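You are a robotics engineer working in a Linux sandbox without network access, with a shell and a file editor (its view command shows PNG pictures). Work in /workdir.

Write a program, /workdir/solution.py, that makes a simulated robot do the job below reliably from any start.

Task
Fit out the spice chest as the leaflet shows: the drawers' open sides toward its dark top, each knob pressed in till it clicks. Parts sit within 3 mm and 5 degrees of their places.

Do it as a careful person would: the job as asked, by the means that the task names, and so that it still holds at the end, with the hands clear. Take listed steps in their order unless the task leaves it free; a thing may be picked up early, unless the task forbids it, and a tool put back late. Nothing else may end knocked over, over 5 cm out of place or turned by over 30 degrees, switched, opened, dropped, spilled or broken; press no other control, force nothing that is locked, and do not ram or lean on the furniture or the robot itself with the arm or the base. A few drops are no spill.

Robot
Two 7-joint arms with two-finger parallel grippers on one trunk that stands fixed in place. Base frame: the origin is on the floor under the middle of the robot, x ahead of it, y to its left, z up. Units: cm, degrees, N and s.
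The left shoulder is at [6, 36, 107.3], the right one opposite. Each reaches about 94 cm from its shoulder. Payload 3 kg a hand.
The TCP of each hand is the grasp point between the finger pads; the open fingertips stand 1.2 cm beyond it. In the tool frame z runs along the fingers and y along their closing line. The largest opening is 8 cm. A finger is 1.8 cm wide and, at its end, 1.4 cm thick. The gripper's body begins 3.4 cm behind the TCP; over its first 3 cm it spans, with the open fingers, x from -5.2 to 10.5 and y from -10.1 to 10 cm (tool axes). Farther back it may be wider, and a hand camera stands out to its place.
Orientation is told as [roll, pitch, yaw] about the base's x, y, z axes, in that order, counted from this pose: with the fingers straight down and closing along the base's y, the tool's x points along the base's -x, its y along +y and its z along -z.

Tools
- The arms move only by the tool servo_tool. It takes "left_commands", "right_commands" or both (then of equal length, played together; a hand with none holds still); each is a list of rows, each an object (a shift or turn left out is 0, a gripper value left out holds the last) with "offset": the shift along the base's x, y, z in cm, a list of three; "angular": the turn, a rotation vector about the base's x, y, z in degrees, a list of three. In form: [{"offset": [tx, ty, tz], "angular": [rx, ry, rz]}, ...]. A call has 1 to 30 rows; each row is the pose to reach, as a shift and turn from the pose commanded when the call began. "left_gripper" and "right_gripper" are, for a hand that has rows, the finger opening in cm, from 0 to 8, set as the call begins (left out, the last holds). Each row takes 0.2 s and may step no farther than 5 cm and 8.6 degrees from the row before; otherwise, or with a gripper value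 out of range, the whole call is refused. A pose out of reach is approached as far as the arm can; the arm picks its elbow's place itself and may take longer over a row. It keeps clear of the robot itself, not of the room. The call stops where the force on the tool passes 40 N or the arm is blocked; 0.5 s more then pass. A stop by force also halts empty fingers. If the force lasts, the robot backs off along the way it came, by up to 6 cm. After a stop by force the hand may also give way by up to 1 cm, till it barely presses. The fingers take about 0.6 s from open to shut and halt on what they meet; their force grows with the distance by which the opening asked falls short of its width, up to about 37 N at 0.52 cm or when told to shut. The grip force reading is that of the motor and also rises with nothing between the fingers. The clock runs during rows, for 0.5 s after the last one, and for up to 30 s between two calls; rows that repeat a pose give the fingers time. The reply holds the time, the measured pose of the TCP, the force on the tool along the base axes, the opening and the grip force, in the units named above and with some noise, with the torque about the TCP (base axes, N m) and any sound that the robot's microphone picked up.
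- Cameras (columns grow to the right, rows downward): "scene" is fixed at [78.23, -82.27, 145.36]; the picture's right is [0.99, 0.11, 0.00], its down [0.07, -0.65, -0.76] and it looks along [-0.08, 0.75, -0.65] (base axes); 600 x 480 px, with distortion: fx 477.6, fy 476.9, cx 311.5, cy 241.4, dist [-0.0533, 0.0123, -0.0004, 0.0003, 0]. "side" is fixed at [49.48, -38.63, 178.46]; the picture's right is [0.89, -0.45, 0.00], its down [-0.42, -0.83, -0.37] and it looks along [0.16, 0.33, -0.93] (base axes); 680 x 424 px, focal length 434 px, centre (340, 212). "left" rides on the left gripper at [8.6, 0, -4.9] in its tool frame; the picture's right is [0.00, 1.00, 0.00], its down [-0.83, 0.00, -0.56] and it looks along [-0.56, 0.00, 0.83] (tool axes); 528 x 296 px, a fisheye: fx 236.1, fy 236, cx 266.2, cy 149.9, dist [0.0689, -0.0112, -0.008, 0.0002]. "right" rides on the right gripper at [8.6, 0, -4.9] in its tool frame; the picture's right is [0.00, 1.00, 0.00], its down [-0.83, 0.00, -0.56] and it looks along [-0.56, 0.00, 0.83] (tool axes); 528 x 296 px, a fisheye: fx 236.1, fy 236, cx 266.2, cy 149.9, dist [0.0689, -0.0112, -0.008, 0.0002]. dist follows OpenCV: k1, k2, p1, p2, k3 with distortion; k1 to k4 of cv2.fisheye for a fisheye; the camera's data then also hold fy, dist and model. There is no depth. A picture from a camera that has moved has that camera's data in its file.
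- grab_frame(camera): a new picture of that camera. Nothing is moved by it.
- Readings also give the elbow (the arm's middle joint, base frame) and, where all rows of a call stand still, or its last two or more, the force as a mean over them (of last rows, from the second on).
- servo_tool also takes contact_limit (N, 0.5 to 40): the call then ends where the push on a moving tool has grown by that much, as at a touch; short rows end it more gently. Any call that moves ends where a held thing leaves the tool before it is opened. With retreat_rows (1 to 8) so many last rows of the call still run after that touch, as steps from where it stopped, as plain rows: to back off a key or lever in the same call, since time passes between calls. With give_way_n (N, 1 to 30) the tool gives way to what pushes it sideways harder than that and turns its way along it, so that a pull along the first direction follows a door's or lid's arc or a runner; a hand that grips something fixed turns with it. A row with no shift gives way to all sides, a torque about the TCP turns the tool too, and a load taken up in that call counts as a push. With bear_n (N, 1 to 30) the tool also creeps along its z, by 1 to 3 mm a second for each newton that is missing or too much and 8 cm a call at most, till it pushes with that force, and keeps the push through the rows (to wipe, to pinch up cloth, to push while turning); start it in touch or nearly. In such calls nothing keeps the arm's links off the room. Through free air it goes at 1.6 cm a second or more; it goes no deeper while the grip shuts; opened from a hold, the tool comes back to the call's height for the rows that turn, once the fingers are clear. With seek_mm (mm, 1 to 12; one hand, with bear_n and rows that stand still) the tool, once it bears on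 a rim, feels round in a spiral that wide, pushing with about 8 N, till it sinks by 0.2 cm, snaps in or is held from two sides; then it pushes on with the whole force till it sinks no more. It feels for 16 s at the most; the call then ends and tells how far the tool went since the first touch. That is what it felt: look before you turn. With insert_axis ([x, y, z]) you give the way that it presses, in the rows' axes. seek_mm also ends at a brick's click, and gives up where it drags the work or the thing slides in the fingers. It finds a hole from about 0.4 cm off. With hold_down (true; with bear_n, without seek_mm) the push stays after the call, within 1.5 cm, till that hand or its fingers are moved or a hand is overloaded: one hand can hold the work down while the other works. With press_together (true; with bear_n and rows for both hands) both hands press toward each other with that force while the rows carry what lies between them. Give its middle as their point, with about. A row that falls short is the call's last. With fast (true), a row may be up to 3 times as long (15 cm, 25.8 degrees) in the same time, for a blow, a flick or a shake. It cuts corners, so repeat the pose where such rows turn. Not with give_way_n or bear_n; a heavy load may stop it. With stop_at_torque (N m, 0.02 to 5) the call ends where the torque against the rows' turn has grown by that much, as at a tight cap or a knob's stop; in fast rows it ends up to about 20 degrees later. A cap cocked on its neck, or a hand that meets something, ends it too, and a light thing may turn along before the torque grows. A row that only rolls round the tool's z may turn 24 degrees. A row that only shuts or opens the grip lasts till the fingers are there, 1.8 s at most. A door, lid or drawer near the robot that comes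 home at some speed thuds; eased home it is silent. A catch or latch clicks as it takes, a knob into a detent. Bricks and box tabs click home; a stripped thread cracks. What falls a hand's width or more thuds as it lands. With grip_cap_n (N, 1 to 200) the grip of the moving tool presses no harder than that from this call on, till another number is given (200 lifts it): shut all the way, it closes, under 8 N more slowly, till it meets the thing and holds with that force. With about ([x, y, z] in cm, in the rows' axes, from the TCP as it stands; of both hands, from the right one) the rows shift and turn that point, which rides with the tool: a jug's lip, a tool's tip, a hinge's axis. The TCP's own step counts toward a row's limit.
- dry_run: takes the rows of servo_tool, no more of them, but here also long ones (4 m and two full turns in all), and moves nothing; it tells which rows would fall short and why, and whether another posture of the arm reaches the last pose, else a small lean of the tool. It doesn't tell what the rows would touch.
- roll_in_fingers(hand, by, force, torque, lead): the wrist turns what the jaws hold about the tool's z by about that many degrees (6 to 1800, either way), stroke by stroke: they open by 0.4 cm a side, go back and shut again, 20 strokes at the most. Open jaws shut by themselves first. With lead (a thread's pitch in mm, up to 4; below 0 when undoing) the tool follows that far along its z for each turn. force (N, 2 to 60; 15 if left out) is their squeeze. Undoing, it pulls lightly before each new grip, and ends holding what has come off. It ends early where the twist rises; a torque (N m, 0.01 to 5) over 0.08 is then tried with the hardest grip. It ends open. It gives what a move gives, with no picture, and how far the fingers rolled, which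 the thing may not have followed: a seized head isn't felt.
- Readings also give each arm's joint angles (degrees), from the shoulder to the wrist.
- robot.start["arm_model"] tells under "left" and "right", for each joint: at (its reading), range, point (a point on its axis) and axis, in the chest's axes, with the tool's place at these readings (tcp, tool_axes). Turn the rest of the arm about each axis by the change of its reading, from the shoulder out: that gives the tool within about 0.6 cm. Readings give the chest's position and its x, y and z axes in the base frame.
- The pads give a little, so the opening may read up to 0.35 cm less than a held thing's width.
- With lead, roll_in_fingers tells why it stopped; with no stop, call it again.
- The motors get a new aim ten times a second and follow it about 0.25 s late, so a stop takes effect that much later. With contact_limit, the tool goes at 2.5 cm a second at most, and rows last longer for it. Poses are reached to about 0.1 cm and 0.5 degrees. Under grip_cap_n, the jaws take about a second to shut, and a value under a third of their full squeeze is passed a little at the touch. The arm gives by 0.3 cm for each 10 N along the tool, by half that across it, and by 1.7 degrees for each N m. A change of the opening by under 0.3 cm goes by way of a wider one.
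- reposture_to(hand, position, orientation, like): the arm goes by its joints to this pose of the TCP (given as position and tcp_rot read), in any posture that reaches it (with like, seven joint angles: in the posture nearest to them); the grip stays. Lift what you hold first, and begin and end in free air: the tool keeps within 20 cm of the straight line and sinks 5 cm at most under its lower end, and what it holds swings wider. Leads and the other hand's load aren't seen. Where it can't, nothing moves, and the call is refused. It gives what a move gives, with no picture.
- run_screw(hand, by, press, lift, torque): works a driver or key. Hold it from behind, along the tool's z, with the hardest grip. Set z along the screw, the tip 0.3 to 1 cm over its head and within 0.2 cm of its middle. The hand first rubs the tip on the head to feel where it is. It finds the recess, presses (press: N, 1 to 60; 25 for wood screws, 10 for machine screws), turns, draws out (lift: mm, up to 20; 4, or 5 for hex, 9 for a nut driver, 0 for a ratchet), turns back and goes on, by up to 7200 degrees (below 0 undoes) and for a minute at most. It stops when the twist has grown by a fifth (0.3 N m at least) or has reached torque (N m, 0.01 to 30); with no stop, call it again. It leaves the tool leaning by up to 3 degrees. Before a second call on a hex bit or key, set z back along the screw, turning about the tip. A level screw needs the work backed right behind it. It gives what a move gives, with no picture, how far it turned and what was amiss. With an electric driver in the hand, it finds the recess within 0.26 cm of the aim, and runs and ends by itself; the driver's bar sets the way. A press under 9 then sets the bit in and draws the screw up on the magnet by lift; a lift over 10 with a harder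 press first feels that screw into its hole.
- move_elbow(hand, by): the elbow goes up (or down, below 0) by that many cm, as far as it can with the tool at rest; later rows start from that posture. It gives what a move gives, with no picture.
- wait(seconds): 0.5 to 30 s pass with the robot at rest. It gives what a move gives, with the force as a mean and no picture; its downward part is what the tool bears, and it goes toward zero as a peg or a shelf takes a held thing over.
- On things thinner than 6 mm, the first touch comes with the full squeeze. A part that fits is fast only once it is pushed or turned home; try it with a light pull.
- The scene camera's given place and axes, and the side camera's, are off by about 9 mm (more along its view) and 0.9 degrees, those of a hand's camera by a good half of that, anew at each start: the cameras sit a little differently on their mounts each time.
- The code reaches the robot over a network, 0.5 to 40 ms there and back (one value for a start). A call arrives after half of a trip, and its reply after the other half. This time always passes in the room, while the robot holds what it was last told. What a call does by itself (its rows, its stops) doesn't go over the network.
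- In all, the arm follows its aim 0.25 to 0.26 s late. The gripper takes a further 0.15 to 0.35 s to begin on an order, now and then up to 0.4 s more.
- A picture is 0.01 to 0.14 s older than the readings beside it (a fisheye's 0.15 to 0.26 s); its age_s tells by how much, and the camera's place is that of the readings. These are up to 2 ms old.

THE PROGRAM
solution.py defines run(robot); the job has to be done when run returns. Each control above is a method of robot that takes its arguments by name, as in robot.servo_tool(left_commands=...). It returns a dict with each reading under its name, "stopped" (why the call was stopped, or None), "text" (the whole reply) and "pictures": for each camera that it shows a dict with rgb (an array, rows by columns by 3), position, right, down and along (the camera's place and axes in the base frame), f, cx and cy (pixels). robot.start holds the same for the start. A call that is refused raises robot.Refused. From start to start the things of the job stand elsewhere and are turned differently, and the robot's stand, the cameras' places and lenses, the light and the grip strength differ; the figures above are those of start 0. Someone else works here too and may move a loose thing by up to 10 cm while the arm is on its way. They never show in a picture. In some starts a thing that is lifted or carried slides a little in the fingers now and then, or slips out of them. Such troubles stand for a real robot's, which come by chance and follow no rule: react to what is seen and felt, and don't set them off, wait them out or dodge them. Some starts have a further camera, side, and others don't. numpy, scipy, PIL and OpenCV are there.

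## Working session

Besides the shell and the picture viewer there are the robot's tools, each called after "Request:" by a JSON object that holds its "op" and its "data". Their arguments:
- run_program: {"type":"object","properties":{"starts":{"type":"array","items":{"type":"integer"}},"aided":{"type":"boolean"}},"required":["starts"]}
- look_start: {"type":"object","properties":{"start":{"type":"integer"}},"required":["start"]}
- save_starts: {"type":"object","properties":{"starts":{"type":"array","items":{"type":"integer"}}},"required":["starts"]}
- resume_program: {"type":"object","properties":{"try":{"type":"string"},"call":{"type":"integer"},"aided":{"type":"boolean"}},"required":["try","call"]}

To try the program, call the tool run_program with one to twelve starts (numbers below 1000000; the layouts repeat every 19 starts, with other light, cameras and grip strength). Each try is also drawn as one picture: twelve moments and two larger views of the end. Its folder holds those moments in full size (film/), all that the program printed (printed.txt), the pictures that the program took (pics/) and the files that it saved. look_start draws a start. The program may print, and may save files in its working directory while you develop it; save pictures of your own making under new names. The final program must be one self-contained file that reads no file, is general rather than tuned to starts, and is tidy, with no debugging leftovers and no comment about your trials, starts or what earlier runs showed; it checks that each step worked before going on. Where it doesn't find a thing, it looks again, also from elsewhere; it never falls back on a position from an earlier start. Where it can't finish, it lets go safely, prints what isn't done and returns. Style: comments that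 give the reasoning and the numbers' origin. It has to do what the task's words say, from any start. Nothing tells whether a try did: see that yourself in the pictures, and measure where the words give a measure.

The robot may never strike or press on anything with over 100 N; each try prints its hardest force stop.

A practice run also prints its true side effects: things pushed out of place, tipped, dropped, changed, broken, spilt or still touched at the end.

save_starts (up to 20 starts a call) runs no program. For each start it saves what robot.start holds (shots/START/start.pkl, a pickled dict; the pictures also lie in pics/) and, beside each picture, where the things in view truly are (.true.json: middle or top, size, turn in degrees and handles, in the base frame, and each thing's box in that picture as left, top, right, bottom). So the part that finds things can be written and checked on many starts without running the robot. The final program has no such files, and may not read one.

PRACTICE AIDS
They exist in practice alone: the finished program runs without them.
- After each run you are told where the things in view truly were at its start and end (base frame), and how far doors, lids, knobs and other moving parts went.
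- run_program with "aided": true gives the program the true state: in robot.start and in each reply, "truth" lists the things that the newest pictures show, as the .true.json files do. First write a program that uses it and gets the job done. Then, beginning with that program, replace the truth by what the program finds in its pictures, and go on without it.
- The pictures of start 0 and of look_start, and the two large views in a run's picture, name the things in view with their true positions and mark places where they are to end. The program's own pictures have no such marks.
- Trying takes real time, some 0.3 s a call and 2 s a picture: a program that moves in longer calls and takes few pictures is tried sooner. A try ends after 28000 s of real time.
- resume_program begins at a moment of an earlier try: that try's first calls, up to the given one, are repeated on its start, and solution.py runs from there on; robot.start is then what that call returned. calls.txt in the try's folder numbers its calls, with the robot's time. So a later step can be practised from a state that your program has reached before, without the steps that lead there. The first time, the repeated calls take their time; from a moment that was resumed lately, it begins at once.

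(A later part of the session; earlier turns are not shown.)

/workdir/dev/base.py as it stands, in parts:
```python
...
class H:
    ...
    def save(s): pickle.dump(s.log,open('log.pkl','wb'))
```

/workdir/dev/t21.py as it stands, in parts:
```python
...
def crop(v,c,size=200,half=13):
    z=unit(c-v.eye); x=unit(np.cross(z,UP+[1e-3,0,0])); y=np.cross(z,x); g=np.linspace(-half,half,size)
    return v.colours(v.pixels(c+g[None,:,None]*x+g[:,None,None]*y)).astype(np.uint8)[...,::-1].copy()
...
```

Request:
{"op": "run_program", "data": {"starts": [198]}}

```text
start 198: the program ran to its end; ended at 1238 s after 873 calls; force stops 0; side effects: none; picture: runs/045_start198/film.png
truly, at the start (base frame, cm): spice chest case middle [72.0, -3.6, 78.1], turned 108.0 degrees; one-groove shelf middle [86.6, 20.9, 78.2], turned -94.0 degrees; two-groove shelf middle [80.7, 21.3, 78.2], turned -94.0 degrees; divider middle [74.9, 25.0, 78.2], turned -94.0 degrees; divider middle [74.4, 18.4, 78.2], turned -94.0 degrees; wide drawer middle [62.2, -33.4, 77.5], turned -114.0 degrees; small drawer middle [83.3, -23.7, 77.5], turned -93.0 degrees; small drawer middle [73.9, -43.7, 77.5], turned -136.0 degrees; small drawer middle [90.1, -29.2, 77.5], turned -93.0 degrees; small drawer middle [76.8, -33.6, 77.5], turned -149.0 degrees; drawer knob middle [57.0, 35.9, 75.5], turned -129.0 degrees; drawer knob middle [70.3, 33.5, 75.5], turned -69.0 degrees; drawer knob middle [54.7, 8.2, 75.5], turned -63.0 degrees; drawer knob middle [89.6, 6.2, 75.5], turned 88.0 degrees; drawer knob middle [65.7, 23.8, 74.8], turned 83.0 degrees; knob rack middle [60.6, 21.9, 74.9], turned -95.0 degrees
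truly, at the end (base frame, cm): spice chest case middle [70.3, -13.6, 78.1], turned 106.0 degrees; one-groove shelf middle [72.9, -12.9, 78.1], turned 106.0 degrees; two-groove shelf middle [67.7, -14.4, 78.1], turned -74.0 degrees; divider middle [70.3, -13.6, 78.1], turned 16.0 degrees; divider middle [65.1, -15.1, 78.1], turned 16.0 degrees; wide drawer middle [75.5, -12.0, 78.1], turned 106.0 degrees; small drawer middle [66.2, -18.8, 78.1], turned 106.0 degrees; small drawer middle [71.4, -17.3, 78.1], turned 106.0 degrees; small drawer middle [64.1, -11.4, 78.1], turned 106.0 degrees; small drawer middle [69.2, -9.9, 78.1], turned 106.0 degrees; drawer knob middle [69.2, -9.9, 82.2], turned -175.0 degrees; drawer knob middle [64.1, -11.4, 82.2], turned -123.0 degrees; drawer knob middle [71.4, -17.3, 82.2], turned 137.0 degrees; drawer knob middle [75.5, -12.0, 82.2], turned 134.0 degrees; drawer knob middle [66.2, -18.8, 82.2], turned 94.0 degrees; knob rack middle [60.6, 21.9, 74.9], turned -95.0 degrees
Trouble: the small drawer slipped out of the fingers.
Trouble: the small drawer slipped out of the fingers.
The chest is fitted out.
```

View /workdir/runs/045_start198/film.png

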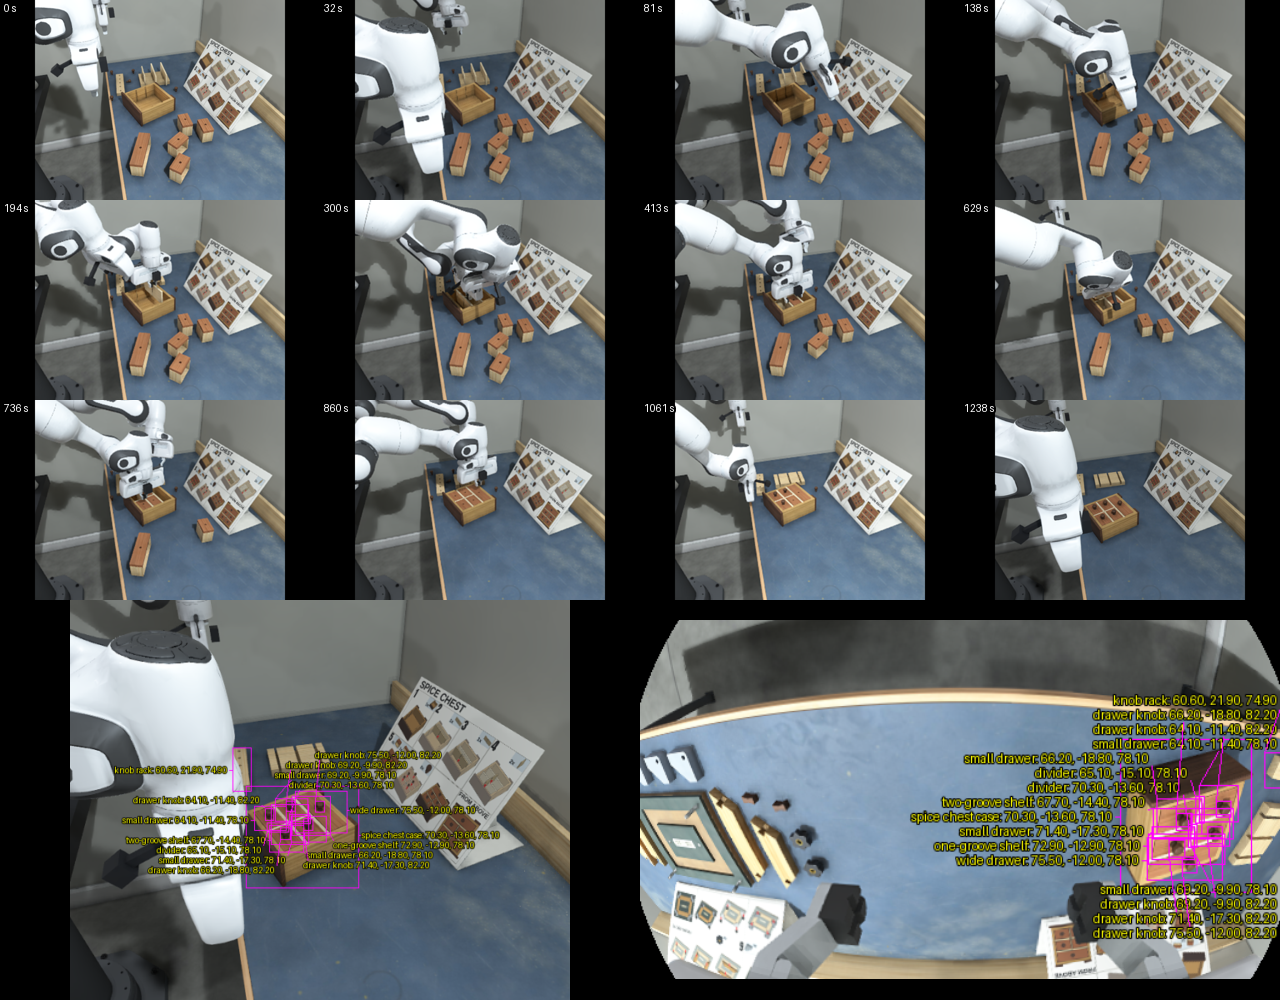

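```bash
cd /workdir && cat dev/tol.py; ls runs/045_start198
```

```text
# lines: start | case x y yaw | ls | us | d | d | wd | 4 sd (x y yaw each) | 5 knobs (x y)
import sys,numpy as np
for l in sys.stdin:
    v=list(map(float,l.replace('|',' ').split())); s=int(v[0]); P=np.array(v[1:31]).reshape(10,3); K=np.array(v[31:]).reshape(5,2)
    a=np.radians(P[0,2]); R=np.array([[np.cos(a),-np.sin(a)],[np.sin(a),np.cos(a)]]); loc=lambda p:(p-P[0,:2])@R
    sd=[(x,y) for x in(-3.95,3.95) for y in(0,5.4)]
    spec=[([(0,-2.7)],0,360),([(0,2.7)],0,180)]+[([(0,0),(0,5.4)],90,180)]*2+[([(0,-5.4)],0,360)]+[(sd,0,360)]*4
    e=[np.linalg.norm(np.array(q)-loc(p[:2]),axis=1).min() for p,(q,_,_) in zip(P[1:],spec)]+[np.linalg.norm(np.array(sd+[(0,-5.4)])-loc(k),axis=1).min() for k in K]
    t=[abs((p[2]-P[0,2]-o+m/2)%m-m/2) for p,(_,o,m) in zip(P[1:],spec)]
    print(s,f'worst {10*max(e):.1f} mm, {max(t):.0f} deg')
calls.txt
film
film.png
pics
printed.txt
solution.py
```

Request:
{"op": "run_program", "data": {"starts": [217,157,158,159,162,163,164,165,166,167]}}

```text
start 217: the program ran to its end; ended at 1151 s after 815 calls; force stops 0; side effects: none; picture: runs/046_start217/film.png
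truly, at the start (base frame, cm): spice chest case middle [72.0, -3.6, 78.1], turned 108.0 degrees; one-groove shelf middle [86.6, 20.9, 78.2], turned -94.0 degrees; two-groove shelf middle [80.7, 21.3, 78.2], turned -94.0 degrees; divider middle [74.9, 25.0, 78.2], turned -94.0 degrees; divider middle [74.4, 18.4, 78.2], turned -94.0 degrees; wide drawer middle [62.2, -33.4, 77.5], turned -114.0 degrees; small drawer middle [83.3, -23.7, 77.5], turned -93.0 degrees; small drawer middle [73.9, -43.7, 77.5], turned -136.0 degrees; small drawer middle [90.1, -29.2, 77.5], turned -93.0 degrees; small drawer middle [76.8, -33.6, 77.5], turned -149.0 degrees; drawer knob middle [57.0, 35.9, 75.5], turned -129.0 degrees; drawer knob middle [70.3, 33.5, 75.5], turned -69.0 degrees; drawer knob middle [54.7, 8.2, 75.5], turned -63.0 degrees; drawer knob middle [89.6, 6.2, 75.5], turned 88.0 degrees; drawer knob middle [65.7, 23.8, 74.8], turned 83.0 degrees; knob rack middle [60.6, 21.9, 74.9], turned -95.0 degrees
truly, at the end (base frame, cm): spice chest case middle [71.4, -9.0, 78.1], turned 108.0 degrees; one-groove shelf middle [74.0, -8.2, 78.1], turned 108.0 degrees; two-groove shelf middle [68.8, -9.9, 78.1], turned -72.0 degrees; divider middle [71.4, -9.1, 78.1], turned -162.0 degrees; divider middle [66.2, -10.7, 78.1], turned -162.0 degrees; wide drawer middle [76.5, -7.3, 78.1], turned 108.0 degrees; small drawer middle [67.5, -14.5, 78.1], turned 108.0 degrees; small drawer middle [72.6, -12.8, 78.1], turned 108.0 degrees; small drawer middle [65.1, -7.0, 78.1], turned 108.0 degrees; small drawer middle [70.2, -5.4, 78.1], turned 108.0 degrees; drawer knob middle [70.2, -5.4, 82.2], turned -170.0 degrees; drawer knob middle [67.5, -14.5, 82.2], turned -105.0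 degrees; drawer knob middle [65.1, -7.0, 82.2], turned -145.0 degrees; drawer knob middle [76.5, -7.3, 82.2], turned 17.0 degrees; drawer knob middle [72.6, -12.8, 82.2], turned -80.0 degrees; knob rack middle [60.6, 21.9, 74.9], turned -95.0 degrees
Trouble: the knob slipped out of the fingers.
Trouble: the fingers did not get the case.
Trouble: the fingers did not get the case.
Trouble: the knob has not come along.
The chest is fitted out.

start 157: the program ran to its end; ended at 900 s after 654 calls; force stops 0; side effects: none; picture: runs/046_start157/film.png
truly, at the start (base frame, cm): spice chest case middle [75.0, -0.5, 78.1], turned 90.0 degrees; one-groove shelf middle [86.3, 23.6, 78.2], turned -87.0 degrees; two-groove shelf middle [80.4, 23.3, 78.2], turned -87.0 degrees; divider middle [74.2, 26.3, 78.2], turned -87.0 degrees; divider middle [74.5, 19.7, 78.2], turned -87.0 degrees; wide drawer middle [73.1, -38.2, 77.5], turned 118.0 degrees; small drawer middle [64.8, -22.3, 77.5], turned 31.0 degrees; small drawer middle [75.6, -18.0, 77.5], turned 12.0 degrees; small drawer middle [89.0, -24.5, 77.5], turned 102.0 degrees; small drawer middle [85.1, -37.5, 77.5], turned -176.0 degrees; drawer knob middle [81.0, 34.9, 75.5], turned -41.0 degrees; drawer knob middle [60.6, 3.0, 75.5], turned -175.0 degrees; drawer knob middle [73.6, 32.9, 75.5], turned 151.0 degrees; drawer knob middle [66.9, 39.8, 75.5], turned 158.0 degrees; drawer knob middle [58.4, 22.3, 75.5], turned -44.0 degrees; knob rack middle [63.0, 25.5, 74.9], turned -90.0 degrees
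truly, at the end (base frame, cm): spice chest case middle [72.3, -1.5, 78.1], turned 90.0 degrees; one-groove shelf middle [75.0, -1.6, 78.1], turned 90.0 degrees; two-groove shelf middle [69.6, -1.6, 78.1], turned -90.0 degrees; divider middle [66.9, -1.6, 78.1], turned 0.0 degrees; divider middle [72.3, -1.6, 78.1], turned -180.0 degrees; wide drawer middle [77.7, -1.6, 78.1], turned 90.0 degrees; small drawer middle [72.2, 2.4, 78.1], turned 90.0 degrees; small drawer middle [72.3, -5.6, 78.1], turned 90.0 degrees; small drawer middle [66.9, 2.3, 78.1], turned 90.0 degrees; small drawer middle [66.9, -5.5, 78.1], turned 90.0 degrees; drawer knob middle [77.7, -1.6, 82.2], turned 86.0 degrees; drawer knob middle [72.2, 2.4, 82.2], turned 134.0 degrees; drawer knob middle [66.9, 2.3, 82.2], turned 94.0 degrees; drawer knob middle [66.9, -5.5, 82.2], turned 102.0 degrees; drawer knob middle [72.3, -5.6, 82.2], turned -45.0 degrees; knob rack middle [63.0, 25.5, 74.9], turned -90.0 degrees
The chest is fitted out.

start 158: the program ran to its end; ended at 983 s after 700 calls; force stops 0; side effects: none; picture: runs/046_start158/film.png
truly, at the start (base frame, cm): spice chest case middle [77.0, 1.9, 78.1], turned 93.0 degrees; one-groove shelf middle [83.4, 28.4, 78.2], turned -91.0 degrees; two-groove shelf middle [77.4, 28.5, 78.2], turned -91.0 degrees; divider middle [71.5, 31.9, 78.2], turned -91.0 degrees; divider middle [71.3, 25.3, 78.2], turned -91.0 degrees; wide drawer middle [62.0, -21.5, 77.5], turned -124.0 degrees; small drawer middle [81.3, -13.3, 77.5], turned -156.0 degrees; small drawer middle [82.1, -43.7, 77.5], turned 143.0 degrees; small drawer middle [75.9, -27.7, 77.5], turned -146.0 degrees; small drawer middle [88.6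, -24.7, 77.5], turned -127.0 degrees; drawer knob middle [58.8, 1.8, 75.5], turned -118.0 degrees; drawer knob middle [60.1, 9.0, 75.5], turned -133.0 degrees; drawer knob middle [57.8, 23.2, 75.5], turned -29.0 degrees; drawer knob middle [60.5, 43.9, 75.5], turned 121.0 degrees; drawer knob middle [55.1, 11.9, 75.5], turned -24.0 degrees; knob rack middle [63.0, 25.5, 74.9], turned -90.0 degrees
truly, at the end (base frame, cm): spice chest case middle [70.3, 1.8, 78.1], turned 92.0 degrees; one-groove shelf middle [73.0, 1.9, 78.1], turned 92.0 degrees; two-groove shelf middle [67.6, 1.7, 78.1], turned -88.0 degrees; divider middle [70.3, 1.8, 78.1], turned 2.0 degrees; divider middle [64.9, 1.6, 78.1], turned -178.0 degrees; wide drawer middle [75.7, 2.0, 78.1], turned 92.0 degrees; small drawer middle [70.2, 5.8, 78.1], turned 92.0 degrees; small drawer middle [70.5, -2.1, 78.1], turned 92.0 degrees; small drawer middle [65.1, -2.3, 78.1], turned 92.0 degrees; small drawer middle [64.7, 5.7, 78.1], turned 92.0 degrees; drawer knob middle [64.7, 5.7, 82.2], turned 129.0 degrees; drawer knob middle [75.7, 2.0, 82.2], turned -159.0 degrees; drawer knob middle [70.2, 5.8, 82.2], turned 131.0 degrees; drawer knob middle [70.5, -2.1, 82.2], turned 72.0 degrees; drawer knob middle [65.1, -2.3, 82.2], turned 150.0 degrees; knob rack middle [63.0, 25.5, 74.9], turned -90.0 degrees
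Trouble: the knob slipped out of the fingers.
The chest is fitted out.

start 159: the program ran to its end; ended at 840 s after 599 calls; force stops 0; side effects: none; picture: runs/046_start159/film.png
truly, at the start (base frame, cm): spice chest case middle [73.4, 2.0, 78.1], turned -9.0 degrees; one-groove shelf middle [88.2, 32.1, 78.2], turned -67.0 degrees; two-groove shelf middle [82.7, 29.7, 78.2], turned -67.0 degrees; divider middle [75.9, 30.3, 78.2], turned -67.0 degrees; divider middle [78.5, 24.3, 78.2], turned -67.0 degrees; wide drawer middle [62.8, -36.2, 77.5], turned -143.0 degrees; small drawer middle [66.6, -16.5, 77.5], turned -79.0 degrees; small drawer middle [57.8, -18.8, 77.5], turned -108.0 degrees; small drawer middle [81.4, -27.6, 77.5], turned 88.0 degrees; small drawer middle [92.0, -40.0, 77.5], turned -83.0 degrees; drawer knob middle [69.5, 38.9, 75.5], turned -120.0 degrees; drawer knob middle [63.4, 45.6, 75.5], turned 68.0 degrees; drawer knob middle [67.4, 33.3, 75.5], turned -77.0 degrees; drawer knob middle [91.9, 17.7, 75.5], turned -16.0 degrees; drawer knob middle [54.8, 17.7, 75.5], turned -111.0 degrees; knob rack middle [63.0, 25.5, 74.9], turned -90.0 degrees
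truly, at the end (base frame, cm): spice chest case middle [69.4, -0.2, 78.1], turned -8.0 degrees; one-groove shelf middle [69.0, -2.8, 78.1], turned -8.0 degrees; two-groove shelf middle [69.8, 2.5, 78.1], turned -8.0 degrees; divider middle [69.4, -0.2, 78.1], turned -99.0 degrees; divider middle [70.2, 5.2, 78.1], turned -98.0 degrees; wide drawer middle [68.6, -5.5, 78.1], turned -8.0 degrees; small drawer middle [66.4, 5.7, 78.1], turned -8.0 degrees; small drawer middle [65.6, 0.4, 78.1], turned -8.0 degrees; small drawer middle [73.4, -0.7, 78.1], turned -8.0 degrees; small drawer middle [74.2, 4.6, 78.1], turned -8.0 degrees; drawer knob middle [68.6, -5.5, 82.2], turned -143.0 degrees; drawer knob middle [65.6, 0.4, 82.2], turned -83.0 degrees; drawer knob middle [73.4, -0.7, 82.2], turned -155.0 degrees; drawer knob middle [74.2, 4.6, 82.2], turned 25.0 degrees; drawer knob middle [66.4, 5.7, 82.2], turned 157.0 degrees; knob rack middle [63.0, 25.5, 74.9], turned -90.0 degrees
The chest is fitted out.

start 162: the program ran to its end; ended at 949 s after 686 calls; force stops 0; side effects: none; picture: runs/046_start162/film.png
truly, at the start (base frame, cm): spice chest case middle [73.6, 2.3, 78.1], turned 7.0 degrees; one-groove shelf middle [86.1, 36.5, 78.2], turned -80.0 degrees; two-groove shelf middle [80.2, 35.5, 78.2], turned -80.0 degrees; divider middle [73.7, 37.7, 78.2], turned -80.0 degrees; divider middle [74.8, 31.2, 78.2], turned -80.0 degrees; wide drawer middle [57.6, -14.7, 77.5], turned -90.0 degrees; small drawer middle [79.9, -30.0, 77.5], turned -154.0 degrees; small drawer middle [68.7, -16.2, 77.5], turned 107.0 degrees; small drawer middle [66.4, -31.2, 77.5], turned 144.0 degrees; small drawer middle [93.5, -21.1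, 77.5], turned 136.0 degrees; drawer knob middle [57.6, 40.7, 75.5], turned -111.0 degrees; drawer knob middle [90.2, 16.3, 75.5], turned 0.0 degrees; drawer knob middle [67.9, 20.2, 75.5], turned 151.0 degrees; drawer knob middle [78.5, 48.5, 75.5], turned 128.0 degrees; drawer knob middle [72.9, 47.6, 75.5], turned 12.0 degrees; knob rack middle [63.0, 35.5, 74.9], turned -90.0 degrees
truly, at the end (base frame, cm): spice chest case middle [69.6, 1.0, 78.1], turned 7.0 degrees; one-groove shelf middle [69.9, -1.7, 78.1], turned 7.0 degrees; two-groove shelf middle [69.3, 3.7, 78.1], turned 7.0 degrees; divider middle [68.9, 6.4, 78.1], turned -83.0 degrees; divider middle [69.6, 1.0, 78.1], turned -83.0 degrees; wide drawer middle [70.3, -4.3, 78.1], turned 7.0 degrees; small drawer middle [65.0, 5.9, 78.1], turned 7.0 degrees; small drawer middle [73.5, 1.5, 78.1], turned 7.0 degrees; small drawer middle [65.7, 0.5, 78.1], turned 7.0 degrees; small drawer middle [72.9, 6.8, 78.1], turned 7.0 degrees; drawer knob middle [73.5, 1.5, 82.2], turned -178.0 degrees; drawer knob middle [72.9, 6.8, 82.2], turned -79.0 degrees; drawer knob middle [65.0, 5.9, 82.2], turned 156.0 degrees; drawer knob middle [70.3, -4.3, 82.2], turned -12.0 degrees; drawer knob middle [65.7, 0.5, 82.2], turned -19.0 degrees; knob rack middle [63.0, 35.5, 74.9], turned -90.0 degrees
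The chest is fitted out.

start 163: the program ran to its end; ended at 965 s after 711 calls; force stops 0; side effects: none; picture: runs/046_start163/film.png
truly, at the start (base frame, cm): spice chest case middle [64.9, 1.3, 78.1], turned 77.0 degrees; one-groove shelf middle [89.5, 25.6, 78.2], turned -100.0 degrees; two-groove shelf middle [83.6, 26.7, 78.2], turned -100.0 degrees; divider middle [78.2, 31.0, 78.2], turned -100.0 degrees; divider middle [77.1, 24.5, 78.2], turned -100.0 degrees; wide drawer middle [71.0, -28.7, 77.5], turned 6.0 degrees; small drawer middle [83.0, -43.8, 77.5], turned 144.0 degrees; small drawer middle [67.6, -39.8, 77.5], turned 41.0 degrees; small drawer middle [71.4, -18.5, 77.5], turned -102.0 degrees; small drawer middle [86.6, -30.5, 77.5], turned -36.0 degrees; drawer knob middle [75.2, 40.8, 75.5], turned -133.0 degrees; drawer knob middle [56.8, 18.6, 75.5], turned -86.0 degrees; drawer knob middle [66.4, 40.8, 75.5], turned 18.0 degrees; drawer knob middle [71.2, 28.9, 75.5], turned 171.0 degrees; drawer knob middle [67.4, 17.4, 75.5], turned 166.0 degrees; knob rack middle [63.0, 25.5, 74.9], turned -90.0 degrees
truly, at the end (base frame, cm): spice chest case middle [65.2, -5.2, 78.1], turned 74.0 degrees; one-groove shelf middle [67.8, -6.0, 78.1], turned 74.0 degrees; two-groove shelf middle [62.6, -4.4, 78.1], turned -106.0 degrees; divider middle [65.2, -5.2, 78.1], turned -17.0 degrees; divider middle [60.0, -3.6, 78.1], turned -16.0 degrees; wide drawer middle [70.4, -6.7, 78.1], turned 74.0 degrees; small drawer middle [64.1, -9.0, 78.1], turned 73.0 degrees; small drawer middle [66.3, -1.4, 78.1], turned 74.0 degrees; small drawer middle [61.1, 0.2, 78.1], turned 73.0 degrees; small drawer middle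 [59.0, -7.4, 78.1], turned 74.0 degrees; drawer knob middle [61.1, 0.2, 82.2], turned -27.0 degrees; drawer knob middle [64.1, -9.0, 82.2], turned -169.0 degrees; drawer knob middle [70.4, -6.7, 82.2], turned -48.0 degrees; drawer knob middle [66.3, -1.4, 82.2], turned 28.0 degrees; drawer knob middle [59.0, -7.4, 82.2], turned -179.0 degrees; knob rack middle [63.0, 25.5, 74.9], turned -90.0 degrees
Trouble: the fingers did not get the knob.
The chest is fitted out.

start 164: the program ran to its end; ended at 926 s after 659 calls; force stops 0; side effects: none; picture: runs/046_start164/film.png
truly, at the start (base frame, cm): spice chest case middle [74.5, 4.5, 78.1], turned 80.0 degrees; one-groove shelf middle [86.2, 29.7, 78.2], turned -121.0 degrees; two-groove shelf middle [81.1, 32.8, 78.2], turned -121.0 degrees; divider middle [77.7, 38.7, 78.2], turned -121.0 degrees; divider middle [74.3, 33.1, 78.2], turned -121.0 degrees; wide drawer middle [70.4, -36.8, 77.5], turned -90.0 degrees; small drawer middle [77.3, -18.8, 77.5], turned 85.0 degrees; small drawer middle [62.5, -14.5, 77.5], turned 37.0 degrees; small drawer middle [86.6, -12.9, 77.5], turned -112.0 degrees; small drawer middle [94.1, -29.6, 77.5], turned 168.0 degrees; drawer knob middle [88.9, 12.9, 75.5], turned 145.0 degrees; drawer knob middle [59.8, 0.6, 75.5], turned -44.0 degrees; drawer knob middle [70.2, 49.3, 75.5], turned 63.0 degrees; drawer knob middle [55.2, 29.9, 75.5], turned 81.0 degrees; drawer knob middle [78.5, 19.2, 75.5], turned 44.0 degrees; knob rack middle [63.0, 30.5, 74.9], turned -90.0 degrees
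truly, at the end (base frame, cm): spice chest case middle [70.5, 2.5, 78.1], turned 80.0 degrees; one-groove shelf middle [73.2, 2.0, 78.1], turned 80.0 degrees; two-groove shelf middle [67.9, 3.0, 78.1], turned 80.0 degrees; divider middle [70.6, 2.5, 78.1], turned 170.0 degrees; divider middle [65.2, 3.4, 78.1], turned -10.0 degrees; wide drawer middle [75.9, 1.5, 78.1], turned 80.0 degrees; small drawer middle [71.3, 6.3, 78.1], turned 80.0 degrees; small drawer middle [69.9, -1.4, 78.1], turned 80.0 degrees; small drawer middle [64.5, -0.5, 78.1], turned 80.0 degrees; small drawer middle [65.9, 7.4, 78.1], turned 80.0 degrees; drawer knob middle [65.9, 7.4, 82.2], turned 167.0 degrees; drawer knob middle [69.9, -1.4, 82.2], turned -82.0 degrees; drawer knob middle [75.9, 1.5, 82.2], turned 4.0 degrees; drawer knob middle [64.5, -0.5, 82.2], turned -8.0 degrees; drawer knob middle [71.3, 6.3, 82.2], turned 58.0 degrees; knob rack middle [63.0, 30.5, 74.9], turned -90.0 degrees
The chest is fitted out.

start 165: the program ran to its end; ended at 962 s after 686 calls; force stops 0; side effects: none; picture: runs/046_start165/film.png
truly, at the start (base frame, cm): spice chest case middle [76.3, -5.8, 78.1], turned 90.0 degrees; one-groove shelf middle [84.3, 24.9, 78.2], turned -87.0 degrees; two-groove shelf middle [78.4, 24.6, 78.2], turned -87.0 degrees; divider middle [72.2, 27.5, 78.2], turned -87.0 degrees; divider middle [72.6, 20.9, 78.2], turned -87.0 degrees; wide drawer middle [62.3, -20.8, 77.5], turned -90.0 degrees; small drawer middle [69.5, 9.2, 77.5], turned 171.0 degrees; small drawer middle [79.2, -41.5, 77.5], turned -91.0 degrees; small drawer middle [76.9, -23.0, 77.5], turned 176.0 degrees; small drawer middle [92.2, -34.4, 77.5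], turned -160.0 degrees; drawer knob middle [56.6, 28.5, 75.5], turned -17.0 degrees; drawer knob middle [56.6, 2.2, 75.5], turned 76.0 degrees; drawer knob middle [84.3, 37.1, 75.5], turned -171.0 degrees; drawer knob middle [76.8, 8.8, 75.5], turned -78.0 degrees; drawer knob middle [60.4, 12.1, 75.5], turned 73.0 degrees; knob rack middle [63.0, 25.5, 74.9], turned -90.0 degrees
truly, at the end (base frame, cm): spice chest case middle [71.1, -5.7, 78.1], turned 90.0 degrees; one-groove shelf middle [73.8, -5.6, 78.1], turned 90.0 degrees; two-groove shelf middle [68.5, -5.7, 78.1], turned -90.0 degrees; divider middle [71.1, -5.6, 78.1], turned -180.0 degrees; divider middle [65.8, -5.7, 78.1], turned 1.0 degrees; wide drawer middle [76.5, -5.6, 78.1], turned 90.0 degrees; small drawer middle [71.1, -1.8, 78.1], turned 90.0 degrees; small drawer middle [65.8, -9.7, 78.1], turned 90.0 degrees; small drawer middle [71.2, -9.6, 78.1], turned 90.0 degrees; small drawer middle [65.7, -1.8, 78.1], turned 90.0 degrees; drawer knob middle [71.1, -1.8, 82.2], turned -79.0 degrees; drawer knob middle [76.5, -5.6, 82.2], turned 125.0 degrees; drawer knob middle [71.2, -9.6, 82.2], turned -119.0 degrees; drawer knob middle [65.8, -9.7, 82.2], turned 7.0 degrees; drawer knob middle [65.7, -1.8, 82.2], turned 124.0 degrees; knob rack middle [63.0, 25.5, 74.9], turned -90.0 degrees
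Trouble: the fingers did not get the small drawer.
The chest is fitted out.

start 166: the program ran to its end; ended at 869 s after 623 calls; force stops 0; side effects: none; picture: runs/046_start166/film.png
truly, at the start (base frame, cm): spice chest case middle [69.3, -3.1, 78.1], turned 88.0 degrees; one-groove shelf middle [87.4, 25.7, 78.2], turned -86.0 degrees; two-groove shelf middle [81.5, 25.3, 78.2], turned -86.0 degrees; divider middle [75.3, 28.2, 78.2], turned -86.0 degrees; divider middle [75.7, 21.6, 78.2], turned -86.0 degrees; wide drawer middle [70.7, -20.4, 77.5], turned 164.0 degrees; small drawer middle [67.4, -30.5, 77.5], turned 73.0 degrees; small drawer middle [86.1, -7.7, 77.5], turned -21.0 degrees; small drawer middle [77.2, -41.5, 77.5], turned 66.0 degrees; small drawer middle [95.8, -29.6, 77.5], turned 115.0 degrees; drawer knob middle [76.4, 43.4, 75.5], turned -154.0 degrees; drawer knob middle [61.1, 9.9, 75.5], turned -80.0 degrees; drawer knob middle [56.1, 17.2, 75.5], turned 102.0 degrees; drawer knob middle [74.0, 15.2, 75.5], turned 32.0 degrees; drawer knob middle [83.3, 38.9, 75.5], turned 22.0 degrees; knob rack middle [63.0, 25.5, 74.9], turned -90.0 degrees
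truly, at the end (base frame, cm): spice chest case middle [68.6, -3.0, 78.1], turned 88.0 degrees; one-groove shelf middle [71.3, -3.2, 78.1], turned 88.0 degrees; two-groove shelf middle [65.9, -3.0, 78.1], turned -92.0 degrees; divider middle [68.6, -3.1, 78.1], turned 178.0 degrees; divider middle [63.2, -2.9, 78.1], turned -2.0 degrees; wide drawer middle [74.0, -3.1, 78.1], turned 88.0 degrees; small drawer middle [68.7, 0.8, 78.1], turned 88.0 degrees; small drawer middle [63.3, 1.0, 78.1], turned 88.0 degrees; small drawer middle [68.4, -7.1, 78.1], turned 88.0 degrees; small drawer middle [63.1, -6.8, 78.1], turned 89.0 degrees; drawer knob middle [68.4, -7.1, 82.2], turned 137.0 degrees; drawer knob middle [68.7, 0.8, 82.2], turned -121.0 degrees; drawer knob middle [74.0, -3.1, 82.2], turned 121.0 degrees; drawer knob middle [63.1, -6.8, 82.2], turned -28.0 degrees; drawer knob middle [63.3, 1.0, 82.2], turned -47.0 degrees; knob rack middle [63.0, 25.5, 74.9], turned -90.0 degrees
The chest is fitted out.

start 167: the program ran to its end; ended at 939 s after 686 calls; force stops 0; side effects: none; picture: runs/046_start167/film.png
truly, at the start (base frame, cm): spice chest case middle [78.8, 2.9, 78.1], turned 178.0 degrees; one-groove shelf middle [87.0, 26.9, 78.2], turned -105.0 degrees; two-groove shelf middle [81.2, 28.5, 78.2], turned -105.0 degrees; divider middle [76.3, 33.3, 78.2], turned -105.0 degrees; divider middle [74.5, 26.9, 78.2], turned -105.0 degrees; wide drawer middle [61.3, -30.9, 77.5], turned -73.0 degrees; small drawer middle [74.7, -25.7, 77.5], turned 99.0 degrees; small drawer middle [65.6, -14.1, 77.5], turned 78.0 degrees; small drawer middle [83.9, -18.8, 77.5], turned 70.0 degrees; small drawer middle [74.6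, -46.9, 77.5], turned -6.0 degrees; drawer knob middle [60.8, 11.8, 75.5], turned -107.0 degrees; drawer knob middle [57.3, -8.6, 75.5], turned -29.0 degrees; drawer knob middle [89.2, 16.0, 75.5], turned 96.0 degrees; drawer knob middle [65.1, -5.4, 75.5], turned 105.0 degrees; drawer knob middle [63.6, 0.8, 75.5], turned -173.0 degrees; knob rack middle [63.0, 25.5, 74.9], turned -90.0 degrees
truly, at the end (base frame, cm): spice chest case middle [72.9, -1.1, 78.1], turned 178.0 degrees; one-groove shelf middle [73.1, 1.6, 78.1], turned 178.0 degrees; two-groove shelf middle [72.9, -3.8, 78.1], turned 178.0 degrees; divider middle [72.8, -6.5, 78.1], turned -92.0 degrees; divider middle [73.0, -1.1, 78.1], turned -92.0 degrees; wide drawer middle [73.1, 4.3, 78.1], turned 178.0 degrees; small drawer middle [77.0, -1.3, 78.1], turned 178.0 degrees; small drawer middle [69.1, -1.1, 78.1], turned 178.0 degrees; small drawer middle [76.8, -6.6, 78.1], turned 178.0 degrees; small drawer middle [68.9, -6.4, 78.1], turned 178.0 degrees; drawer knob middle [77.0, -1.3, 82.2], turned -57.0 degrees; drawer knob middle [73.1, 4.3, 82.2], turned -91.0 degrees; drawer knob middle [68.9, -6.4, 82.2], turned 50.0 degrees; drawer knob middle [76.8, -6.6, 82.2], turned 129.0 degrees; drawer knob middle [69.1, -1.1, 82.2], turned 8.0 degrees; knob rack middle [63.0, 25.5, 74.9], turned -90.0 degrees
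The chest is fitted out.
```

```bash
cd /workdir && python3 dev/tol.py <<'EOF'
198 | 70.3 -13.6 106 | 72.9 -12.9 106 | 67.7 -14.4 -74 | 70.3 -13.6 16 | 65.1 -15.1 16 | 75.5 -12.0 106 | 66.2 -18.8 106 71.4 -17.3 106 64.1 -11.4 106 69.2 -9.9 106 | 69.2 -9.9 64.1 -11.4 71.4 -17.3 75.5 -12.0 66.2 -18.8
217 | 71.4 -9.0 108 | 74.0 -8.2 108 | 68.8 -9.9 -72 | 71.4 -9.1 -162 | 66.2 -10.7 -162 | 76.5 -7.3 108 | 67.5 -14.5 108 72.6 -12.8 108 65.1 -7.0 108 70.2 -5.4 108 | 70.2 -5.4 67.5 -14.5 65.1 -7.0 76.5 -7.3 72.6 -12.8
157 | 72.3 -1.5 90 | 75.0 -1.6 90 | 69.6 -1.6 -90 | 66.9 -1.6 0 | 72.3 -1.6 -180 | 77.7 -1.6 90 | 72.2 2.4 90 72.3 -5.6 90 66.9 2.3 90 66.9 -5.5 90 | 77.7 -1.6 72.2 2.4 66.9 2.3 66.9 -5.5 72.3 -5.6
158 | 70.3 1.8 92 | 73.0 1.9 92 | 67.6 1.7 -88 | 70.3 1.8 2 | 64.9 1.6 -178 | 75.7 2.0 92 | 70.2 5.8 92 70.5 -2.1 92 65.1 -2.3 92 64.7 5.7 92 | 64.7 5.7 75.7 2.0 70.2 5.8 70.5 -2.1 65.1 -2.3
159 | 69.4 -0.2 -8 | 69.0 -2.8 -8 | 69.8 2.5 -8 | 69.4 -0.2 -99 | 70.2 5.2 -98 | 68.6 -5.5 -8 | 66.4 5.7 -8 65.6 0.4 -8 73.4 -0.7 -8 74.2 4.6 -8 | 68.6 -5.5 65.6 0.4 73.4 -0.7 74.2 4.6 66.4 5.7
162 | 69.6 1.0 7 | 69.9 -1.7 7 | 69.3 3.7 7 | 68.9 6.4 -83 | 69.6 1.0 -83 | 70.3 -4.3 7 | 65.0 5.9 7 73.5 1.5 7 65.7 0.5 7 72.9 6.8 7 | 73.5 1.5 72.9 6.8 65.0 5.9 70.3 -4.3 65.7 0.5
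163 | 65.2 -5.2 74 | 67.8 -6.0 74 | 62.6 -4.4 -106 | 65.2 -5.2 -17 | 60.0 -3.6 -16 | 70.4 -6.7 74 | 64.1 -9.0 73 66.3 -1.4 74 61.1 0.2 73 59.0 -7.4 74 | 61.1 0.2 64.1 -9.0 70.4 -6.7 66.3 -1.4 59.0 -7.4
164 | 70.5 2.5 80 | 73.2 2.0 80 | 67.9 3.0 80 | 70.6 2.5 170 | 65.2 3.4 -10 | 75.9 1.5 80 | 71.3 6.3 80 69.9 -1.4 80 64.5 -0.5 80 65.9 7.4 80 | 65.9 7.4 69.9 -1.4 75.9 1.5 64.5 -0.5 71.3 6.3
165 | 71.1 -5.7 90 | 73.8 -5.6 90 | 68.5 -5.7 -90 | 71.1 -5.6 -180 | 65.8 -5.7 1 | 76.5 -5.6 90 | 71.1 -1.8 90 65.8 -9.7 90 71.2 -9.6 90 65.7 -1.8 90 | 71.1 -1.8 76.5 -5.6 71.2 -9.6 65.8 -9.7 65.7 -1.8
166 | 68.6 -3.0 88 | 71.3 -3.2 88 | 65.9 -3.0 -92 | 68.6 -3.1 178 | 63.2 -2.9 -2 | 74.0 -3.1 88 | 68.7 0.8 88 63.3 1.0 88 68.4 -7.1 88 63.1 -6.8 89 | 68.4 -7.1 68.7 0.8 74.0 -3.1 63.1 -6.8 63.3 1.0
167 | 72.9 -1.1 178 | 73.1 1.6 178 | 72.9 -3.8 178 | 72.8 -6.5 -92 | 73.0 -1.1 -92 | 73.1 4.3 178 | 77.0 -1.3 178 69.1 -1.1 178 76.8 -6.6 178 68.9 -6.4 178 | 77.0 -1.3 73.1 4.3 68.9 -6.4 76.8 -6.6 69.1 -1.1
EOF
python3 - <<'EOF'
import glob
from PIL import Image, ImageDraw
S=[217,157,158,159,162,163,164,165,166,167]
sheet=Image.new('RGB',(5*280,2*240))
for i,s in enumerate(S):
    f=sorted(glob.glob(f'/workdir/runs/046_start{s}/pics/*.png'),key=lambda p:int(p.split('/')[-1].split('_')[0]))[-1]
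    im=Image.open(f).crop((161,58,371,238)).resize((280,240)); ImageDraw.Draw(im).text((4,4),str(s),fill='yellow'); sheet.paste(im,(i%5*280,i//5*240))
sheet.save('/workdir/tmp/ends046.png')
EOF
md5sum solution.py runs/046_start167/solution.py; grep -n "open(\|pickle\|\.save\|imwrite\|truth\|print(" solution.py; grep -n "^import\|^from" solution.py
```

```text
198 worst 1.3 mm, 0 deg
217 worst 1.6 mm, 0 deg
157 worst 1.5 mm, 0 deg
158 worst 1.6 mm, 0 deg
159 worst 1.6 mm, 1 deg
162 worst 0.7 mm, 0 deg
163 worst 1.3 mm, 1 deg
164 worst 1.5 mm, 0 deg
165 worst 1.1 mm, 1 deg
166 worst 1.6 mm, 1 deg
167 worst 2.0 mm, 0 deg
54c577a69af82412c2813aae87d48a6f  solution.py
54c577a69af82412c2813aae87d48a6f  runs/046_start167/solution.py
2641:                print(f'Trouble: {mishap}.')
2657:        print('Not fitted: ' + ', '.join(undone) + '.' if undone else 'The chest is fitted out.')
5:import collections
6:import functools
7:import itertools
9:import cv2
10:import numpy as np
11:from scipy import ndimage
12:from scipy.spatial import cKDTree
13:from scipy.spatial.transform import Rotation
```

View /workdir/tmp/ends046.png

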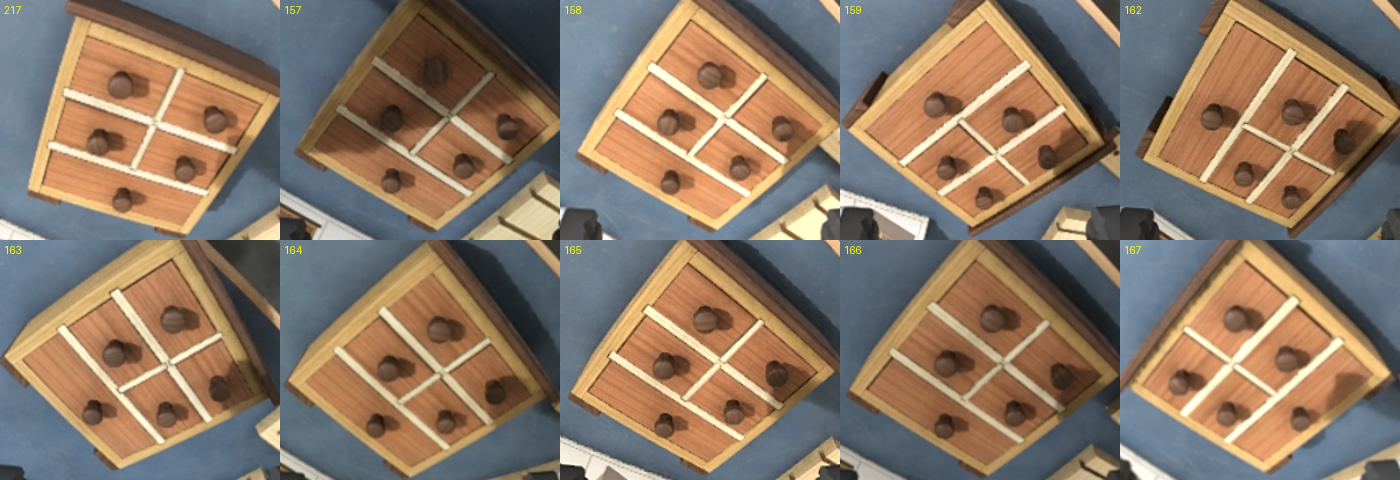

